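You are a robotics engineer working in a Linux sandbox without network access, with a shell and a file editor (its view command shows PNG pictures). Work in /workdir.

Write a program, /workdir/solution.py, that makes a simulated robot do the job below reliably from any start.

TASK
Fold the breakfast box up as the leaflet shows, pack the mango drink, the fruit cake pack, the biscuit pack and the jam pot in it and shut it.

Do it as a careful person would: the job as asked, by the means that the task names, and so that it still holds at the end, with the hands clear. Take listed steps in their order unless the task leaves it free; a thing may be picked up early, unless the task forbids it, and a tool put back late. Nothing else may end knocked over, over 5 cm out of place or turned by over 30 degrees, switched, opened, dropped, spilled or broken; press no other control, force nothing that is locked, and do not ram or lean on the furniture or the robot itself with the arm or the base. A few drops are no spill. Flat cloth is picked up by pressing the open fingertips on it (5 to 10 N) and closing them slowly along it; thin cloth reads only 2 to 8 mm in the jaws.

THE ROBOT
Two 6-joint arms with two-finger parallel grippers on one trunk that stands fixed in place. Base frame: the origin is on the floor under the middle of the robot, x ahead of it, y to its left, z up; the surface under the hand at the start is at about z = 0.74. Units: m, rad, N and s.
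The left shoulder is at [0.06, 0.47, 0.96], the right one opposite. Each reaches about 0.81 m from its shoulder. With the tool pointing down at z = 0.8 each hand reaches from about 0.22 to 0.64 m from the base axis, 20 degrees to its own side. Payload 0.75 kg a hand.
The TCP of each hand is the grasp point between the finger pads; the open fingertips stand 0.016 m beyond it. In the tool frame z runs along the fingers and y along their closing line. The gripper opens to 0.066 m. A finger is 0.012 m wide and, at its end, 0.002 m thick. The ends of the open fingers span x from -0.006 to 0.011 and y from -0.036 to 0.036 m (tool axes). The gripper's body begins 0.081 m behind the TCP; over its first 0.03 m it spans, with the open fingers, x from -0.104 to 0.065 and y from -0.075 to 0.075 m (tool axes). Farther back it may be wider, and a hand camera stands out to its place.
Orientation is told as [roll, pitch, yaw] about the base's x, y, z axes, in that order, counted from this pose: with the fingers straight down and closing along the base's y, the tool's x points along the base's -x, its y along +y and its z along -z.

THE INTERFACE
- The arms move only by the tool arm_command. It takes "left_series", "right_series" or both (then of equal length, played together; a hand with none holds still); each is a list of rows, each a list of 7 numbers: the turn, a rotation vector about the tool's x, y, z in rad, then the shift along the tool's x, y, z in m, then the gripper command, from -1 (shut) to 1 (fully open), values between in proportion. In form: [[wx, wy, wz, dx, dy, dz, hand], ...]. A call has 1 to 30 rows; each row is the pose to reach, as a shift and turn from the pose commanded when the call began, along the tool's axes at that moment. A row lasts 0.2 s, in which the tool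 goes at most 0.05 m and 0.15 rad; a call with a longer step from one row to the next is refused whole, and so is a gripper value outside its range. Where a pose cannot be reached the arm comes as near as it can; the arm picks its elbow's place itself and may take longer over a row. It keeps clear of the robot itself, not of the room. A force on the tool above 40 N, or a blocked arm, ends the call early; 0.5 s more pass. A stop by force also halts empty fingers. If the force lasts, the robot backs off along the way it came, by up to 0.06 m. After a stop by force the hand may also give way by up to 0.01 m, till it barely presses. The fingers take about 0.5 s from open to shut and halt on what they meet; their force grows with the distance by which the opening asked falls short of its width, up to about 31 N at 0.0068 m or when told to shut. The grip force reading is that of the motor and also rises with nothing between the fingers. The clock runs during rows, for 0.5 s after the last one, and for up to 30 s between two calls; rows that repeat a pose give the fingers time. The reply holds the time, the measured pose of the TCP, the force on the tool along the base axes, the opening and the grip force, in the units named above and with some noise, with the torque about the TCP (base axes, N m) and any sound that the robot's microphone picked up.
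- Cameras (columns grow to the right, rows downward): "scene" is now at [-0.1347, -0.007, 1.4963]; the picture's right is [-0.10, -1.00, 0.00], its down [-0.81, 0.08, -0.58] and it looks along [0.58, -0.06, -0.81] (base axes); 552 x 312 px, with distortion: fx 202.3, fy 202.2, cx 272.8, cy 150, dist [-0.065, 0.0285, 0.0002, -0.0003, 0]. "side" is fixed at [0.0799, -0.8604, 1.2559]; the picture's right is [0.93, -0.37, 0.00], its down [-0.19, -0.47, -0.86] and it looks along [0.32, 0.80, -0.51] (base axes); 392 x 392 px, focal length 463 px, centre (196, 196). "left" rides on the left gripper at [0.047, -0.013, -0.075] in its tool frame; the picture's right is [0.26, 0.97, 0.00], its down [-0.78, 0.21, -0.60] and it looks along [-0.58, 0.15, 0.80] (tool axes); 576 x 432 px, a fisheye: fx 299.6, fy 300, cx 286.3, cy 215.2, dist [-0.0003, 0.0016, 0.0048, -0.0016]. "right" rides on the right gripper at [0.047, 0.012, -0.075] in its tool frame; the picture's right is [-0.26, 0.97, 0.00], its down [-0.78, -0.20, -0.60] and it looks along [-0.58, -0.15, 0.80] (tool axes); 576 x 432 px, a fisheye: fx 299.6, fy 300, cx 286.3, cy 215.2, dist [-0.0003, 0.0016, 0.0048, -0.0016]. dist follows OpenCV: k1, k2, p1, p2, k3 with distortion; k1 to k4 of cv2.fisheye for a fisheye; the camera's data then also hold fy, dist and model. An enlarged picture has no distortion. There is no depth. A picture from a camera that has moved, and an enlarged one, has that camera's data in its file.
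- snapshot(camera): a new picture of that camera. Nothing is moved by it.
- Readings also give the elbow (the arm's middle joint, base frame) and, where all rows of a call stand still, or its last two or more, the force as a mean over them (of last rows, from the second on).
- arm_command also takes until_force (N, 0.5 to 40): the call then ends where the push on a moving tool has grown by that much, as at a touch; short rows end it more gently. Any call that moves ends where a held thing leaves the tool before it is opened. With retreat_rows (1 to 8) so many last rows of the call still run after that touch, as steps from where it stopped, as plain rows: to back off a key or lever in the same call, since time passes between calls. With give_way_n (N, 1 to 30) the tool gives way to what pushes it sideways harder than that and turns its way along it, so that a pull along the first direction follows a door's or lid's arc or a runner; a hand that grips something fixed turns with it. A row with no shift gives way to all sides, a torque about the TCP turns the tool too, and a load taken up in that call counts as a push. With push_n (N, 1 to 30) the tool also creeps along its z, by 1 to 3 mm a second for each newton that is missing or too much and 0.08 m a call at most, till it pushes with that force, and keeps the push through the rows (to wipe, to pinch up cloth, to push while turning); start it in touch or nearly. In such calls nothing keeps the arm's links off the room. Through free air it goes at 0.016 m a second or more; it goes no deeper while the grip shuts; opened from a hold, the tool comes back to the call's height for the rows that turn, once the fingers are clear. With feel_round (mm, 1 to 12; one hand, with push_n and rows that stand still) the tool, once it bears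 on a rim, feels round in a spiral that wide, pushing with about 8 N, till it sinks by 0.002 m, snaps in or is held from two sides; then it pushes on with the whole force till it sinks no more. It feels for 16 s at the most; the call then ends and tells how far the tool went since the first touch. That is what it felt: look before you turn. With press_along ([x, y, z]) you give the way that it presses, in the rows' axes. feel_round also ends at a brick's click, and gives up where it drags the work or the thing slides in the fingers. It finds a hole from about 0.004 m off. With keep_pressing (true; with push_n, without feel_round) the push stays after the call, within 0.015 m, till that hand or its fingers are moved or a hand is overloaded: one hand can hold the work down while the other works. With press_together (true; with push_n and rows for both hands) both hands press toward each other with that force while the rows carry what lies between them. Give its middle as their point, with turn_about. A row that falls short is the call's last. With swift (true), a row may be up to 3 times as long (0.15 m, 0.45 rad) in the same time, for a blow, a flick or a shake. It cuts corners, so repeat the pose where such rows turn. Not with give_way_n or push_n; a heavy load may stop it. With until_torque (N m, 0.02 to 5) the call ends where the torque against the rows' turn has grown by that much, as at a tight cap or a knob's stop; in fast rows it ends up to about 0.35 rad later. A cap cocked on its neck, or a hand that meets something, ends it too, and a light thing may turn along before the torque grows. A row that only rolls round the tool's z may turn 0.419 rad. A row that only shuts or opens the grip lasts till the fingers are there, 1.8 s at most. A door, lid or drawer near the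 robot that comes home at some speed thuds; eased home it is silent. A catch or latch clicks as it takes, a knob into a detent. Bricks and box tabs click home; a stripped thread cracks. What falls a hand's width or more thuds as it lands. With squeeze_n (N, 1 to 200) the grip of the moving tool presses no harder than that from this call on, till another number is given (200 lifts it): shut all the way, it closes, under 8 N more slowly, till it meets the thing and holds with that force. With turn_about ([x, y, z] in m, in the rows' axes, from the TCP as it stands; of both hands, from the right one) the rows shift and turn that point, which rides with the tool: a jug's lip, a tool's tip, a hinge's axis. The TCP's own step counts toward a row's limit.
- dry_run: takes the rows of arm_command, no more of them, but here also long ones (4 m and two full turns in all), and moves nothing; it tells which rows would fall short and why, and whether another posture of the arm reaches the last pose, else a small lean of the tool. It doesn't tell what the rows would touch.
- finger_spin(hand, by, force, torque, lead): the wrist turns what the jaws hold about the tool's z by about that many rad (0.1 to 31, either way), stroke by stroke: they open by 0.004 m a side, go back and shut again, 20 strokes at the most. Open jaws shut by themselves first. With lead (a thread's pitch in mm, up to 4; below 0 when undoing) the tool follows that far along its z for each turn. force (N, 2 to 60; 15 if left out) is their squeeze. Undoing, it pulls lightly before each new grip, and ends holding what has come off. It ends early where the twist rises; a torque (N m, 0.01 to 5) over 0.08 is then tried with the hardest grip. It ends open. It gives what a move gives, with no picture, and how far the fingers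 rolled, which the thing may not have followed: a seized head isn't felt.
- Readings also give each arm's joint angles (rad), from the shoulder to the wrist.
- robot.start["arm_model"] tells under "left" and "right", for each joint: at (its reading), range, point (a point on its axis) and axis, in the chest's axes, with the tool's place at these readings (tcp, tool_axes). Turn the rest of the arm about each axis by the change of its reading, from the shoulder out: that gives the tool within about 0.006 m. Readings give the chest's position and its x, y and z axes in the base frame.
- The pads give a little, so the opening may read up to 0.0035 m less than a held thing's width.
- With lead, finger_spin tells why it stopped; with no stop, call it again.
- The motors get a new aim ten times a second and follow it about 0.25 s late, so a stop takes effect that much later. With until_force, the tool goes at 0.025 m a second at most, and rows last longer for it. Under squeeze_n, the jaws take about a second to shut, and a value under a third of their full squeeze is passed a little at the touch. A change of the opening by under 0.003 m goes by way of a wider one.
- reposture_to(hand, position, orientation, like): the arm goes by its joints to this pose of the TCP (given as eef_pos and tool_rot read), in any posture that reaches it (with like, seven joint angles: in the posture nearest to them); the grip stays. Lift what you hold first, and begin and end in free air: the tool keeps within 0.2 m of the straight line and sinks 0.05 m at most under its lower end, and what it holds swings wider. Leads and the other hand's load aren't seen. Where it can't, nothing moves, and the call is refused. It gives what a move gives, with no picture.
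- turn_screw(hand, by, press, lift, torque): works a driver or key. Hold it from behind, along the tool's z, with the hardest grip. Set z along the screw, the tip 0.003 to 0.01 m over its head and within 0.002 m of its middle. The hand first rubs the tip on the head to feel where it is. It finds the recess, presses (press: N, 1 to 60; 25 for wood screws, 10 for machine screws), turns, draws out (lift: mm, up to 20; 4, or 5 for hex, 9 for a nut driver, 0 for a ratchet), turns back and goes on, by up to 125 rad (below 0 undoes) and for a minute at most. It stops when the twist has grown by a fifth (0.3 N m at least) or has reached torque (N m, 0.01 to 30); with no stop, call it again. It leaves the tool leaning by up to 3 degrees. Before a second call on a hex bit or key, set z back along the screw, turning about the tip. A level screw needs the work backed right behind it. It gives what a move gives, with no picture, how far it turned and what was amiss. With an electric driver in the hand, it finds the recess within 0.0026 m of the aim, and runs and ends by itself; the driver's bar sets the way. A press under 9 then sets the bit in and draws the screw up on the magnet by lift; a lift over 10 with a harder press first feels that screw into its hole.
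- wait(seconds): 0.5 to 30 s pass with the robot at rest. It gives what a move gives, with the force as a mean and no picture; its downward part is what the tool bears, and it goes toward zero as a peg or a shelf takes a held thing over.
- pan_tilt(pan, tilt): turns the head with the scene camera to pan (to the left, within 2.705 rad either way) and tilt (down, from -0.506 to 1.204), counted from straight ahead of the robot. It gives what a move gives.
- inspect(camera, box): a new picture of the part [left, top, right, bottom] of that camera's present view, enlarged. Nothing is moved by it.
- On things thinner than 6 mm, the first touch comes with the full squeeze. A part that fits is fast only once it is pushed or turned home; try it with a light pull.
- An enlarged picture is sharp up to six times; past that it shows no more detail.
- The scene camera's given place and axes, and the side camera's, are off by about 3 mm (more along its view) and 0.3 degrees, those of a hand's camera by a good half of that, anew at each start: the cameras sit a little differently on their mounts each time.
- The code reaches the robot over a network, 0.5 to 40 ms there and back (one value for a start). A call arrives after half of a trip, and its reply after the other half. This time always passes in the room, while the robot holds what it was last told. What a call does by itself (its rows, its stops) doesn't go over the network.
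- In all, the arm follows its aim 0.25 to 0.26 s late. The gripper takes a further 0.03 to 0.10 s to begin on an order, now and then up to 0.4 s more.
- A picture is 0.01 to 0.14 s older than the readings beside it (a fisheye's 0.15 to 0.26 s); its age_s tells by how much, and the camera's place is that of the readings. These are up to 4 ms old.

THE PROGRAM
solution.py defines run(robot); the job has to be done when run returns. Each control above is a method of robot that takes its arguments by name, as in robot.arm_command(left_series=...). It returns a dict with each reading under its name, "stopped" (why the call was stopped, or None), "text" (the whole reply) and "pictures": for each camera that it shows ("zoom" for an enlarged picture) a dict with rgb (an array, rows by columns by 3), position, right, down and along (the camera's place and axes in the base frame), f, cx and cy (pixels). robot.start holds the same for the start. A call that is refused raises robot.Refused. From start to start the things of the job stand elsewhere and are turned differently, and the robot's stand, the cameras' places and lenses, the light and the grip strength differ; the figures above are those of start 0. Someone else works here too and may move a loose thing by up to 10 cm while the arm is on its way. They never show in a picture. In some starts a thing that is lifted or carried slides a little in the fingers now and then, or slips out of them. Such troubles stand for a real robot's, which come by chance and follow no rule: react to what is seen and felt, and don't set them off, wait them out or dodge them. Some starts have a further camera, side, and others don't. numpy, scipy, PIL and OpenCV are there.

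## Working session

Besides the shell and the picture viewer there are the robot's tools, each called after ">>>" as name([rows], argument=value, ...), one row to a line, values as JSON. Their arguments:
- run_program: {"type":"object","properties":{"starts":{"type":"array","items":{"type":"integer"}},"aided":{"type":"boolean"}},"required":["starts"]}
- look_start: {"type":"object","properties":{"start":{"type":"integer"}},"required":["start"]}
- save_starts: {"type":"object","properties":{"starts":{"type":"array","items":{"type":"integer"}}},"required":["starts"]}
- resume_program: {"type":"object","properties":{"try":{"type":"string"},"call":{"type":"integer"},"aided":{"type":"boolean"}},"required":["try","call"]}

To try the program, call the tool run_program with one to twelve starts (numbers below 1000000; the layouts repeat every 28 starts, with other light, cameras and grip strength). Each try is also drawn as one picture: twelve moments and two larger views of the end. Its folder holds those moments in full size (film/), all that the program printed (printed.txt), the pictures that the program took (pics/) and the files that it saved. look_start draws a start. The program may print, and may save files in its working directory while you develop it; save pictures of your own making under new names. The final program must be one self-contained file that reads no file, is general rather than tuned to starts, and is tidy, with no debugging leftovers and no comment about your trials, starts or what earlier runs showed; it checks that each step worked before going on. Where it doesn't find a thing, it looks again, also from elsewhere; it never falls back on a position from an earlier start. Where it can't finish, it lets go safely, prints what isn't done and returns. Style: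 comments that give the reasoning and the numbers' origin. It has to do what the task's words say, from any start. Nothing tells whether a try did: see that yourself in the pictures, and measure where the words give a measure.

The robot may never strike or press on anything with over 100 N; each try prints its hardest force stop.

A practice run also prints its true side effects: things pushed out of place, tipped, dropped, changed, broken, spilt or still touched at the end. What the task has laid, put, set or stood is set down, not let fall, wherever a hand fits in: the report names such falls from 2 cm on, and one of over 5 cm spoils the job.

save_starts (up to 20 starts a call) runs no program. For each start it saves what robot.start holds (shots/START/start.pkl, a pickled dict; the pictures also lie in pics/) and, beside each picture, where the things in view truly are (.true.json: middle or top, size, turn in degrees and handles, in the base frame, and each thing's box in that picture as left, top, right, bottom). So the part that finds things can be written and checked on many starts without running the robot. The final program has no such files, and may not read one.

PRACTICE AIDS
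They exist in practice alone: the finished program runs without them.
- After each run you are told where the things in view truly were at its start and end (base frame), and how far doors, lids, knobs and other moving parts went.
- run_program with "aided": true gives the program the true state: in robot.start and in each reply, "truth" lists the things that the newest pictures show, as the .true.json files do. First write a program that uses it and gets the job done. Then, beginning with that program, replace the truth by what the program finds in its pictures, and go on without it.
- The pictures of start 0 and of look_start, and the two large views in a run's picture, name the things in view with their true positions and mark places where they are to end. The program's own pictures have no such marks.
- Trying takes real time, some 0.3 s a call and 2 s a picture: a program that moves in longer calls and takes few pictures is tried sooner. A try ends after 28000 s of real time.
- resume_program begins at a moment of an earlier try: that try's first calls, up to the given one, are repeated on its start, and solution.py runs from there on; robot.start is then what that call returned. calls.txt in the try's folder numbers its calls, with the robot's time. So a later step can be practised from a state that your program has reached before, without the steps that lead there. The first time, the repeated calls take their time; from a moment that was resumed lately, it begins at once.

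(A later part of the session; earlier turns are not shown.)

```bash
cd /workdir && cat src/g_lid.py src/h_pack.py src/i_job.py
```

```text
class LidFolder(Folder):
    def grip_wall(self):
        arm = self.fore
        self.travel({arm: [self.on_wall(90, 44)], self.rear: self.parked(self.rear)}, height=self.headroom())
        if self.astray:
            self.reset()
        self.locate(arm, creases=['back'])
        self.move({arm: [self.on_wall(20, 44), self.on_wall()]}, hold=3)
        self.expect_card(arm, 'front wall')

    def release_wall(self):
        self.move({self.fore: [self.on_wall(z, 44) for z in (20, 20, 20, 90)]})

    def carry(self, x, y, turned, tilt=0):
        self.box.pose[:] = self.place(x, y, turned)
        self.move({self.fore: [self.on_wall(tilt=tilt)]}, step=0.015, swing=0.06, hold=1, carrying=True)

    def raise_lid(self):
        arm = self.rear

        def leading(tilt, back, gap=0, out=0):
            T, pivot = spin(X, tilt), np.array([0, -93, 0])
            R = hand(0, 0, 90 - tilt - back)
            return self.at(pivot + T @ (self.box.folded('lid', (0, 302 + out, CARD / 2), back=back) - pivot), R, gap)

        self.grip_wall()
        self.travel({arm: [self.free(arm, 0.37, 0.42, 0.97, 180, 0, 40)]})
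        self.move({self.fore: [self.on_wall(tilt=12)]}, swing=0.06)
        self.carry(0.4, -0.02, -12, tilt=28)
        self.move({arm: [leading(27, -2, OPEN, 85)]})
        self.move({arm: [leading(27, -2, gap) for gap in (OPEN, OPEN, 45, 25, 10, 0)]}, step=0.02, hold=2)
        self.expect_card(arm, 'lid')
        states = (22, 8), (16, 20), (8, 36), (0, 52), (0, 66), (0, 80), (0, 93)
        self.move({self.fore: [self.on_wall(tilt=tilt) for tilt, _ in states], arm: [leading(*state) for state in states]},
                  step=0.02, swing=0.06, hold=5)
        self.say(arm, 'upright')
        self.move({arm: [leading(0, back) for back in (78, 63, 48)] + [leading(0, 48, 45), leading(0, 40, 45), leading(0, 33, 45, 80)]})
        self.box.angles.update(back=26)

    def present(self, ahead):
        """Holds the box by its front wall where the rear hand can work on the lid."""
        if self.tries:
            self.grip_wall()
        self.carry(ahead, -0.01, -10)
        self.locate(creases=['back'])

    def clamping(self, name, spot, heading, tilt, gap=0, out=0, **angles):
        """The fingertips on either side of a spot of the lid's panels; upright: the hand's axes when these stand up."""
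        origin, *ends = self.box.folded(name, np.r_[np.zeros((1, 3)), np.eye(3)] + (*spot, CARD / 2), **angles)
        R = (ends - origin).T @ spin(X, -90) @ hand(heading, tilt)
        return self.at(origin - out * R[:, 2], R, gap)

    def catch(self, name, spot, heading, tilt, back):
        """Comes down round the end of the sloping lid, leads it up to the angle back and grips it."""
        arm, box = self.rear, self.box
        R = hand(heading, 0, 14)

        def under(angle, beyond=0, up=0):
            point = box.folded(name, (*spot, 0), back=angle) + beyond * Y - up * R[:, 2]
            return self.at(point, R, OPEN, hand(heading).T @ Y * OPEN / 2)

        self.travel({arm: [under(11.5, 42, 110), under(11.5, 42)]}, height=self.headroom())
        self.move({arm: [under(angle) for angle in (11.5, 20, 32, 44, back - 8)]
                   + [self.clamping(name, spot, heading, tilt, gap, back=back) for gap in (OPEN, 45, 25, 10, 0)]}, step=0.02, hold=2)
        self.expect_card(arm, name)

    def fold_wing(self, side):
        s, name, arm = SIDES[side], side + ' wing', self.rear
        grip = name, (124 * s, 281), 90 + 90 * s, 26 * s
        ahead, back = {'near': (0.432, 68), 'far': (0.39, 58)}[side]

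        def bent(angle, gap=0, out=0):
            return self.clamping(*grip, gap, out, **{'back': back, name: angle})

        self.present(ahead)
        self.catch(*grip, back)
        self.move({arm: [bent(angle) for angle in range(8, 159, 15)]}, swing=0.135, hold=25)
        self.say(arm, 'over')
        self.move({arm: [bent(angle) for angle in (136, 114, 92)] + [bent(92, 30)] * 3 + [bent(92, 30, 50)] * 2}, swing=0.135)
        self.box.angles.update({name: 88, 'back': 26})
        self.confirm(self.locate(creases=['back']), f'the {name} still stands out', **{name: 0})

    def fold_flap(self):
        arm = self.rear
        grip = 'flap', (0, 328), 0, 0

        def bent(back, angle, gap=0, out=0):
            return self.clamping(*grip, gap, out, back=back, flap=angle)

        self.present(0.39)
        self.catch(*grip, 70)
        self.move({arm: [bent(*state) for state in ((60, 25), (47, 50), (34, 72), (22, 92), (14, 110))]}, step=0.02, hold=8)
        self.say(arm, 'over')
        self.move({arm: [bent(26, 64)] + [bent(26, 64, 30)] * 3 + [bent(26, 64, 30, 60)] * 2}, step=0.02)
        self.box.angles.update(back=24, flap=60)
        self.confirm(self.locate(creases=['back']), 'the flap still stands out', flap=0)

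    def set_out(self):
        if self.tries:
            self.grip_wall()
        self.carry(*PLACES['packing'])
        self.release_wall()

    def shut_lid(self):
        fore, rear, box = self.fore, self.rear, self.box

        def behind(y, z, gap=OPEN, lean=36, push=(0, 0, 0)):
            return self.at((0, y, z), hand(0, 0, lean), gap, (0, gap / 2 + 2, 0), push)

        def on_lid(angle, force=2):
            point, normal = box.underside('lid', (0, 142.7 + 57), back=90, lid=angle)
            return behind(*point[1:], push=normal * force)

        def before(y, z, force=0):
            return self.at((0, y, z), hand(0, 0, -40), 0, (0, -2, 0), Y * force)

        def on_flap(lid, flap, force=0, away=0):
            point, normal = box.underside('flap', (0, 315.6 + 22), back=90, lid=lid, flap=flap)
            return before(*(point - away * normal)[1:], force)

        self.travel({fore: [before(-115, 28)], rear: [behind(345, 22, 0)]}, height=self.headroom())
        self.locate(creases=['back', 'lid'])
        self.move({fore: [before(-94, 28)]}, step=0.01)
        self.move({rear: [behind(91.5 + r * np.cos(np.radians(a)), r * np.sin(np.radians(a)), OPEN * (a > 40)) for a, r in (
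            (6, 212), (15, 203), (28, 198), (42, 192), (56, 180), (70, 155), (82, 125))] + [on_lid(0)]}, step=0.02)
        self.say(rear, 'upright')
        for angles in ((12, 24, 36), (44, 52), (62, 72)):
            self.move({rear: [on_lid(angle) for angle in angles]}, step=0.006, hold=1)
            self.say(rear, (angles, round(1000 * float(np.linalg.norm(rear.aim[0] - rear.tip)))))
            if np.linalg.norm(rear.aim[0] - rear.tip) > 0.013:
                raise Failed('a wing sits on a side wall')
        self.move({fore: [before(-130, 45), on_flap(72, 55, away=22)]}, step=0.02)
        self.move({fore: [on_flap(72, 62), on_flap(72, 82, 3), on_flap(72, 106, 7)]}, step=0.008, hold=1)
        self.say(fore, 'flap in')
        self.move({fore: [on_flap(80, 102, 7)], rear: [on_lid(81, 5)]}, step=0.006, hold=1)
        self.say(fore, 'entered')
        self.move({fore: [before(-100, 70), before(-100, 115)]})
        self.say(fore, 'left')
        self.move({fore: [self.at((0, -62, z), hand(0, 0, -20), push=-force * UP) for z, force in ((110, 0), (80, 0), (54, 2))],
                   rear: [on_lid(81, 5)] * 2 + [on_lid(88)]}, step=0.012, hold=3)
        self.say(fore, 'down')
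        self.move({arm: [self.raised(arm, 130)] for arm in self.arms})
        box.angles.update(back=90, lid=90, flap=90)
        self.park()
        self.call('wait', seconds=3)
        views = self.locate()
        for otherwise in ({'lid': 75}, {'flap': 10}, {'near wing': 30}, {'far wing': 30}):
            self.confirm(views, 'the lid is not shut', **otherwise)


# Where the food is looked for: what the two arms can reach, and a little more.
REACHED = (0.15, 0.75, -0.72, 0.72)
# Height of the fingertips over the table while they grip food that lies on it.
GRIP_Z = 8.0
# The edge of the plate that the arms stand on, and the far side of the work place, where the leaflet stands.
FENCE = np.array([(0.2, y, z) for y in np.arange(-0.7, 0.7, 0.01) for z in (0.8, 0.82, 0.845)]
                 + [(0.65, y, z) for y in np.arange(-0.22, 0.22, 0.01) for z in np.arange(0.76, 1.0, 0.02)])


def elbow_room(tip, R, gap, points):
    """The least distance in mm of these points from the hand: its rail, bracket, camera and fingers."""
    g = 500 * gap
    parts = [(-35, 35, -75, 75, -127, -97), (-106, -30, -25, 25, -141, -91), (27, 63, -33, 33, -111, -76)]
    for width, thickness, start, end in ((6, 4, -16, 0), (11, 11, -41, -16), (20, 28, -97, -41)):
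        parts += [(-width, width, g, g + thickness, start, end), (-width, width, -g - thickness, -g, start, end)]
    low, high = np.reshape(parts, (-1, 3, 2)).transpose(2, 0, 1)
    mm = ((points - tip) @ R * 1000)[:, None]
    outside = np.maximum(low - mm, mm - high)
    return (np.linalg.norm(np.maximum(outside, 0), axis=-1) + np.minimum(outside.max(-1), 0)).min(initial=50)


class Packer(LidFolder):
    def recognise(self, item, view, radius, limit):
        x, y, _ = item.pose
        found = item.sightings(view, (x - radius, x + radius, y - radius, y + radius))
        self.note(item, found)
        if found and found[0][0] < limit:
            item.pose, item.size = np.array(found[0][1]), found[0][2]
            return True
        return False

    def spot(self, item):
        """Looks for the item in the head's picture, then closely at each likely place."""
        for _, pose, _ in item.sightings(self.scene, REACHED)[:4:2]:
            item.pose = np.array(pose)
            if self.recognise(item, self.head_view(block(200, 300, 40) / 1000 + [*pose[:2], TABLE]), 0.12, 6.5):
                return True
        return False

    def survey(self, items):
        """Finds these items; the arms make way, and at last their own cameras search, if one is hidden."""
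        missing = list(items)
        for place in (None, (0.33, 0.13, 1.03), (0.3, 0.45, 1.0), (0.45, 0.62, 1.0)):
            if place:
                self.travel({arm: [self.free(arm, *place)] for arm in self.arms}, height=self.headroom())
            self.look_around()
            missing = [item for item in missing if not self.spot(item)]
            if not missing:
                return
        for place in ((x, y, 0.95) for y in (0.55, 0.35, 0.15) for x in (0.28, 0.44)):
            self.move({arm: [self.free(arm, *place)] for arm in self.arms}, hold=2)
            for arm in self.arms:
                view = self.hand_view(arm)
                for item in list(missing):
                    item.pose = np.array([arm.tip[0] + 0.1, arm.tip[1], 0])
                    if self.recognise(item, view, 0.22, 9):
                        missing.remove(item)
            if not missing:
                return
        raise Failed(f'the {missing[0].name} is nowhere to be seen')

    def obstacles(self, item):
        return np.concatenate(self.box.rims() + [other.outline() for other in self.items if other is not item])

    def gripping(self, pose, z, gap, flip, pitch, lean=0):
        """A waypoint over food at this pose, with the fingers closing across it."""
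        R = hand(np.degrees(pose[2]) + flip) @ spin(X, lean) @ spin(Y, pitch)
        return np.array([*pose[:2], TABLE + z / 1000]), R, gap / 1000

    def plan_grip(self, item, goals, z):
        """Chooses the arm, how it takes the item and the goal, for most room and reach at both ends."""
        points, width = np.r_[self.obstacles(item), FENCE], item.size[1]

        def ease(arm, pose, z, *style):
            low, high = (self.gripping(pose, height, *style) for height in (z, 175))
            near = points[np.linalg.norm(points - low[0], axis=1) < 0.2]
            return min(elbow_room(*low, near) + 3, 50 * arm.margin(*low[:2]), 50 * arm.margin(*high[:2]))

        options = []
        for arm in self.arms:
            for pitch in (0, -10, 10, -20, 20, -30, 30):
                take = max((min(ease(arm, item.pose, GRIP_Z, gap, flip, pitch, lean), 0.6 * (gap - width))
                            - abs(lean) / 4, gap, flip, pitch, lean)
                           for flip in range(0, 360, 30 if item.round() else 180)
                           for gap in (OPEN, width + 8) for lean in (0, -10, 10))
                put = max((min(ease(arm, goal, z, width + 8, flip, pitch), 12), -k, flip)
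                          for k, goal in enumerate(goals) for flip in (0, 180))
                options.append((min(take[0], put[0]) + 0.2 * (take[0] + put[0]) - abs(pitch) / 10,
                                (arm, take[1:], goals[-put[1]], (put[2], pitch))))
        score, plan = max(options, key=lambda option: option[0])
        self.note('plan', (round(float(score), 1), plan[0].name, plan[1], plan[3]))
        return plan

    def take(self, item, goals, z):
        """Grips the item once the hand's camera has seen it lie still under the fingers; returns the plan."""
        for _ in range(4):
            plan = arm, (gap, *style), _, _ = self.plan_grip(item, goals, z)
            before = item.pose
            inside = abs(self.box.local([*before[:2], TABLE])).max() < 100
            hover = self.gripping(before, 66 if inside else item.size[2] + 25, OPEN, *style)
            near = np.linalg.norm(hover[0] - arm.tip) < 0.05
            self.travel({arm: [hover] * 2, self.other(arm): self.parked(self.other(arm))},
                        height=70 if near else self.headroom())
            if not self.recognise(item, self.hand_view(arm), 0.13, 7):
                raise Failed(f'the {item.name} is not where it was')
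            turned = 0 if item.round() else (item.pose[2] - before[2] + np.pi / 2) % np.pi - np.pi / 2
            item.pose[2] = before[2] + turned
            if np.linalg.norm(item.pose[:2] - before[:2]) < 0.012 and abs(turned) < 0.25:
                break
        else:
            raise Failed(f'the {item.name} does not lie still')
        try:
            heights = max(item.size[2] + 12, 62 * inside), GRIP_Z + CARD * inside
            self.move({arm: [self.gripping(item.pose, height, gap, *style) for height in heights]}, step=0.012)
        except OutOfReach:
            if arm.tip[2] > TABLE + (item.size[2] - 9) / 1000:
                raise
        self.move({arm: [(*arm.aim, 0.0)]}, hold=5, squeeze_n=item.squeeze)
        self.say(arm, 'gripped')
        if not -8 < 1000 * arm.opening - item.size[1] < 4:
            raise Failed(f'the {item.name} is not rightly in the fingers')
        return plan

    def convey(self, item, goals, floor=0):
        """Picks the item up and sets it down at one of the goals; returns the arm that did it."""
        arm, _, goal, style = self.take(item, goals, GRIP_Z + floor)
        start, width, points = arm.aim[0], arm.opening, self.obstacles(item)
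        end, R, _ = self.gripping(goal, 1000 * (start[2] - TABLE) + floor, 0, *style)
        shares = np.linspace(0, 1, int(np.linalg.norm(end - start) / 0.025) + 3)
        line = start + np.outer(shares, end - start)
        # As low as the things on the way allow, with one rise and one descent.
        near = np.linalg.norm(line[:, None, :2] - points[:, :2], axis=2) < 0.07
        tops = np.where(near, points[:, 2], TABLE).max(1) + start[2] - TABLE + 0.022
        line[:, 2] = np.minimum(np.maximum.accumulate(tops), np.maximum.accumulate(tops[::-1])[::-1])
        path = [(tip, axes, 0.0) for tip, axes in zip(line, arm.turning(arm.aim, (end, R), shares))]
        for leg, step in ((path[:1], 0.012), (path[1:], 0.028), ([(end, R, 0.0)], 0.012)):
            self.move({arm: leg}, step=step, carrying=True)
            if arm.opening < width - 0.008:
                raise Failed(f'the {item.name} has slipped out')
        self.say(arm, 'put')
        item.pose, resting = goal, arm.tip[2] - end[2]
        self.move({arm: [(*arm.aim, min(width + 0.011, OPEN / 1000))]}, hold=2, squeeze_n=200)
        self.move({arm: [self.raised(arm, 75)] * 2}, step=0.02)
        if not self.recognise(item, self.hand_view(arm), 0.1, 8) or resting > 0.015:
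            raise Failed(f'the {item.name} does not lie where it was put')

    def slot(self, item):
        """The item's place in the box: the jam and the biscuits toward the right arm, the others lengthwise beside them."""
        x, yaw, ys = {'jam pot': (-42, 90, (57, -44)), 'biscuit pack': (38, 0, (49, -41)),
                      'mango drink': (-42, 90, (-17, 32)), 'fruit cake pack': (38, 90, (-22, 33))}[item.name]
        return np.array([*self.box.point((x, ys[self.fore is self.right], 0))[:2], self.box.pose[2] + np.radians(yaw)])

    def stow(self, item):
        self.locate(creases=['back'])
        if (abs(self.place(*PLACES['packing']) - self.box.pose) > [0.035, 0.05, 0.25]).any():
            self.grip_wall()
            self.carry(*PLACES['packing'])
            self.release_wall()
            self.locate(creases=['back'])
        self.park()
        self.survey([item])
        self.convey(item, [self.slot(item)], CARD)
        # Clear of where the wings and the flap come down.
        x, y, _ = self.box.local(item.outline()).T
        self.note('lies', np.round([abs(x).max(), y.min(), y.max()]))
        if abs(x).max() > 92 or y.min() < -82 or y.max() > 95:
            raise Failed(f'the {item.name} is in the way of the lid')


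class Job(Packer):
    done = 0

    def in_the_way(self, item):
        """Whether the sliding blank or the folding hands would meet this item."""
        box, outline = self.box, item.outline()[:, :2]
        x, y = (outline * [1, box.mirror]).T
        rim = box.local(np.concatenate(box.rims()[::2]))[::3]
        swept = np.concatenate([box.point(rim, pose) for pose in np.linspace(box.pose, self.place(*PLACES['far']), 6)])
        return (((x < 0.56) & (-0.375 < y) & (y < 0.295)).any()
                or np.linalg.norm(swept[:, None, :2] - outline, axis=2).min() < 0.025)

    def lay_bys(self, item):
        """Free places beside the work, on the item's own side, the nearest first."""
        side = np.sign(item.pose[1])
        ys = np.arange(0.37 if side == self.box.mirror else 0.43, 0.53, 0.03)

        def merit(pose):
            room = min(np.linalg.norm(self.obstacles(item)[:, :2] - pose[:2], axis=1).min(), 0.085)
            return room - 0.05 * np.linalg.norm(pose[:2] - item.pose[:2])

        poses = [np.array([x, side * y, 0]) for x in np.arange(0.4, 0.57, 0.04) for y in ys]
        return sorted(poses, key=merit, reverse=True)[:2]

    def set_aside(self, item):
        if self.tries:
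            self.survey(self.items)
        if self.in_the_way(item):
            self.convey(item, self.lay_bys(item))

    def take_stock(self):
        self.park()
        self.survey(self.items)
        self.locate(creases=['back'] if self.box.angles['back'] else [])

    def let_go(self):
        """Stops pushing, opens the fingers a little, draws them out along themselves and parks the hands."""
        paths = {}
        for arm in self.arms:
            tip, R, gap = arm.tip, arm.aim[1], min(arm.opening + 0.02, OPEN / 1000)
            paths[arm] = [(tip, R, arm.gap), (tip, R, gap), (tip, R, gap), (tip - 0.04 * R[:, 2], R, gap)]
        self.move(paths, step=0.015, squeeze_n=200)
        self.park()

    def attempt(self, step, *args, limit=5):
        for self.tries in range(limit):
            try:
                return step(*args)
            except Failed as failure:
                if self.tries == limit - 1:
                    raise
                print(f'Trying again: {failure}.')
                self.let_go()
                self.find_box()

    def work(self):
        steps = [(self.calibrate,), (self.take_stock,), *((self.set_aside, item) for item in self.items)]
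        steps += [(step, side) for side in ('far', 'near') for step in (self.fold_side, self.fold_ears)]
        steps += [(self.fold_front,), (self.roll_front,), (self.raise_lid,), (self.fold_wing, 'near'),
                  (self.fold_wing, 'far'), (self.fold_flap,), (self.set_out,), (self.take_stock,)]
        steps += [*((self.stow, item) for item in self.items), (self.shut_lid,)]
        while self.done < len(steps):
            self.attempt(*steps[self.done])
            self.done += 1
            self.mark(f'{steps[self.done - 1][0].__name__}{self.done}')
```

```bash
cd /workdir && cat dev/harness.py dev/ex.py dev/rd.py dev/ed.py last.sh; cat dev/sheet.py
```

```text
# ---- development harness ----
import pickle, traceback, os
np.set_printoptions(precision=4, suppress=True, linewidth=220)
TRUE={'front':'front wall','top':'wall top','inner':'inner wall','back':'back wall','lid':'lid','flap':'lid flap','sideR':'right side','sideL':'left side','earBR':'right back ear','earBL':'left back ear','earFR':'right front ear','earFL':'left front ear','wingR':'right lid wing','wingL':'left lid wing'}
class Logged:
    def __init__(s,robot):
        s._r=robot; s.first=s.start=robot.start; s.Refused=robot.Refused; s.log=[]; s.T={}; s.seen=set(); s.note(robot.start); s.keys=None; s.only=None; s.extra=None
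    def note(s,r):
        if r.get('truth'):
            s.seen={t['name'] for t in r['truth']}
            for t in r['truth']: s.T[t['name']]=t
            b='breakfast box back wall'
            if b not in s.seen and {'breakfast box lid','breakfast box'}<=s.seen:
                B=s.T['breakfast box']; d=np.subtract(s.T['breakfast box lid']['pivot'],B['centre']); s.T[b]=dict(now=round(float(np.degrees(np.arctan2(d[2],np.hypot(*d[:2])-.0915)))))
    def ang(s,*names): return ' '.join(f"{n}={s.T['breakfast box '+TRUE[n]]['now']}"+('' if 'breakfast box '+TRUE[n] in s.seen else '?') for n in (names or s.only or TRUE) if 'breakfast box '+TRUE[n] in s.T and (names or abs(s.T['breakfast box '+TRUE[n]]['now'])>0.9))
    def box(s): t=s.T['breakfast box']; return t['centre'],t['yaw'],t['tilt']
    def __getattr__(s,n):
        if n.startswith('__'): raise AttributeError(n)
        f=getattr(s._r,n)
        def g(**a):
            r=f(**a); s.note(r); s.log.append((n,a,r,s.extra() if s.extra else None))
            odd={k:v for k,v in r.items() if k not in s.start and 'joints allow' not in k and 'mean force' not in k and k not in('truth','stops so far')}
            if (odd or r.get('stopped')) and n not in('inspect','snapshot','dry_run'): print('   !!',len(s.log),(r.get('stopped') or '').split(';')[0][11:],{k:v for k,v in odd.items() if 'stopped' not in k} or '')
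            return r
        return g
def run(robot):
    global LG
    import sys
    import types
    m=sys.modules['sol']=types.ModuleType('sol')
    for k,v in list(globals().items()):
        if isinstance(v,(type,types.FunctionType)) and getattr(v,'__module__','')==Arm.__init__.__module__: v.__module__='sol'; setattr(m,k,v)
    keep=sys.stdout; sys.stdout=open('dev.txt','w',buffering=1)
    LG=Logged(robot)
    try: experiment(LG)
    except Exception: print(*[f"{f.name}:{f.lineno}" for f in traceback.extract_tb(sys.exc_info()[2])[1:]],"Error",repr(sys.exc_info()[1]))
    finally:
        sys.stdout=keep
        pickle.dump((LG.first,LG.log),open('log.pkl','wb'))


def true_pose(truth):
    T={t['name']:t for t in truth}; b=T['breakfast box']; A=[0j]; Bp=[complex(*b['centre'][:2])]
    for k,c in (('front',-91.5j),('back',91.5j),('sideR',96.5),('sideL',-96.5)):
        if 'breakfast box '+TRUE[k] in T: A.append(c); Bp.append(complex(*T['breakfast box '+TRUE[k]]['pivot'][:2]))
    if all(abs(T.get('breakfast box '+n,{'now':9})['now'])<2 for n in('lid','back wall')):
        for k,c in (('lid',142.7j),('flap',315.6j),('wingR',92+229.4j),('wingL',-92+229.4j)):
            if 'breakfast box '+TRUE[k] in T: A.append(c); Bp.append(complex(*T['breakfast box '+TRUE[k]]['pivot'][:2]))
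    A=np.array(A)/1000; Bp=np.array(Bp)
    z=np.sum((Bp-Bp.mean())*np.conj(A-A.mean()))+.003*np.exp(1j*np.radians(b['yaw'])); z/=abs(z); c=Bp.mean()-z*A.mean()
    return c.real,c.imag,float(np.angle(z))
def err(j):
    if 'breakfast box' not in LG.T: return ''
    d=j.box.pose-true_pose([LG.T[n] for n in LG.seen|{'breakfast box'}]); d[2]=(d[2]+np.pi)%(2*np.pi)-np.pi
    return 'err'+str(np.round(d*[1000,1000,57.3],1))+(f" tilt {LG.box()[2]}" if LG.box()[2] else '')
def show(j,arm=None,tag='',spot=(0,0,0)):
    print(tag,len(LG.log),j.reply['time_s'],*((arm.name[0],np.round(j.where(arm,spot),1),'F',np.round(arm.force@j.box.axes()),round(arm.opening*1000,1)) if arm else ()),LG.ang(),err(j))
def mark(j,tag):
    """a moment to resume from"""
    pickle.dump(({k:v for k,v in j.__dict__.items() if k!='robot'},LG.T,len(LG.log)),open(tag+'.pkl','wb')); print('MARK',tag,len(LG.log),j.reply['time_s'],LG.ang(),err(j))
def restore(cls,robot,src,tag):
    d,T,n=pickle.load(open(f'/workdir/runs/{src}/{tag}.pkl','rb')); j=cls.__new__(cls); j.__dict__.update(d); j.robot=robot
    robot.T={**T,**robot.T}; robot.log=[None]*n
    if type(robot._r).__name__=='Fake': robot._r.fake(j)
    return j
def say(s,arm=None,tag='',spot=(0,0,0)):
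    show(s,arm,tag,spot)
    if type(LG._r).__name__!='Fake': pickle.dump(({k:v for k,v in s.__dict__.items() if k!='robot'},LG.T,len(LG.log)),open(f'{len(LG.log)}.pkl','wb'))
Bench.say=say
def note(s,what,found):
    if isinstance(what,str): return print('  ',what,found)
    if not found: return print('   see',what.name,'nothing')
    c,p,size=found[0]; t=LG.T.get(what.name)
    print('   see',what.name[:5],round(c,1),np.round(np.multiply(p,[1000,1000,57.3])),'' if size==what.shapes[0][0] else size,*(['err',np.round((np.subtract(p[:2],t['centre'][:2]))*1000),round((np.degrees(p[2])-t['yaw']+90)%180-90),'tilt',t.get('tilt')] if t and what.name in LG.seen else []))
Bench.note=note
Bench.mark=mark
def peek(s,tag,*arms):
    s.box_view(); [s.hand_view(a) for a in arms]; mark(s,'peek_'+tag.replace(' ','_'))
Bench.peek=peek
"""helpers to read a run: j=state(run,tag); log=calls(run)"""
import sys,pickle,numpy as np,importlib.util
np.set_printoptions(precision=1,suppress=True,linewidth=200)
def mod(run):
    sp=importlib.util.spec_from_file_location('sol',f'/workdir/runs/{run}/solution.py' if run else '/workdir/solution.py'); m=importlib.util.module_from_spec(sp); sys.modules['sol']=m; sp.loader.exec_module(m); np.set_printoptions(precision=1); return m
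def state(S,run,tag):
    d,T,n=pickle.load(open(f'/workdir/runs/{run}/{tag}.pkl','rb')); j=S.Job.__new__(S.Job); j.__dict__.update(d); return j
def calls(run): return pickle.load(open(f'/workdir/runs/{run}/log.pkl','rb'))[1]
def trace(S,run,tag,a,b,arm='fore',spot=(0,0,0)):
    j=state(S,run,tag); L=calls(run); A=getattr(j,arm)
    for k in range(a,b+1):
        n,args,r,_=L[k-1]
        if 'left_eef_pos' not in r: continue
        A.read(r); print('  ',k,j.where(A,spot),'F',np.round(A.force@j.box.axes()),round(A.opening*1000,1))
    return j
def view(S,j,L,k):
    """the picture of call k as a View"""
    n,args,r,_=L[k-1]; (cam,pic),=r['pictures'].items(); arm=getattr(j,cam,None) if cam in('left','right') else None
    if arm: arm.read(next(e[2] for e in L[k-1::-1] if 'left_eef_pos' in e[2]))
    return S.View(pic,j.mounts[cam if arm else 'scene'],arm)
def draw(S,j,v,h=400):
    import cv2
    im=np.ascontiguousarray(np.asarray(v.picture['rgb'])[...,::-1])
    for rim in j.box.rims()[1::2]: cv2.polylines(im,[np.round(np.clip(v.project(rim),-3000,3000)*16).astype(np.int32)],True,(0,0,255),1,cv2.LINE_AA,4)
    for p in v.edges(j.box,8)[1]: cv2.circle(im,tuple(np.round(p).astype(int)),2,(0,200,0),-1)
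    return cv2.resize(im,(int(im.shape[1]*h/im.shape[0]),h))
def save(ims):
    import cv2; cv2.imwrite('/workdir/pics/g.png',np.hstack(ims))
def edit(p,*pairs):
    p='/workdir/'+p; s=open(p).read()
    for a,b in pairs:
        if isinstance(a,tuple):
            i=s.index(a[0]); k=s.index(a[1],i) if a[1] else len(s); s=s[:i]+b+s[k:]
        else:
            assert a in s,(p,a); s=s.replace(a,b)
    open(p,'w').write(s)
#!/bin/bash
p=$(ls -d /workdir/runs/* | tail -1 | cut -c1-17); for d in $p*; do echo $d; sed 's/  */ /g' $d/dev.txt | cut -c1-${2:-220} | tail -${1:-100}; done
import sys,glob,cv2,numpy as np,os
# sheet.py run pattern cols width [first last]
d=sorted(glob.glob('/workdir/runs/'+sys.argv[1]+'*'))[-1]; fs=sorted(f for p in sys.argv[2].split(',') for f in glob.glob(d+'/pics/*'+p+'*.png')); cols=int(sys.argv[3]); w=int(sys.argv[4])
if len(sys.argv)>5: fs=[f for f in fs if int(sys.argv[5])<=int(os.path.basename(f)[:3])<=int(sys.argv[6])]
ims=[cv2.imread(f) for f in fs]; h=min(int(w*i.shape[0]/i.shape[1]) for i in ims); h=max(h,int(np.median([w*i.shape[0]/i.shape[1] for i in ims])*.9)) if h<np.median([w*i.shape[0]/i.shape[1] for i in ims])-2 else h
S=np.zeros((h*-(-len(fs)//cols),w*cols,3),np.uint8)
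for k,(f,i) in enumerate(zip(fs,ims)):
    s=min(w/i.shape[1],h/i.shape[0]); i=cv2.resize(i,None,fx=s,fy=s,interpolation=cv2.INTER_AREA)[:h,:w].copy(); cv2.putText(i,os.path.basename(f)[:3],(3,15),0,.5,(0,0,255),1)
    S[k//cols*h:k//cols*h+i.shape[0],k%cols*w:k%cols*w+i.shape[1]]=i
cv2.imwrite('/workdir/pics/g.png',S)
```

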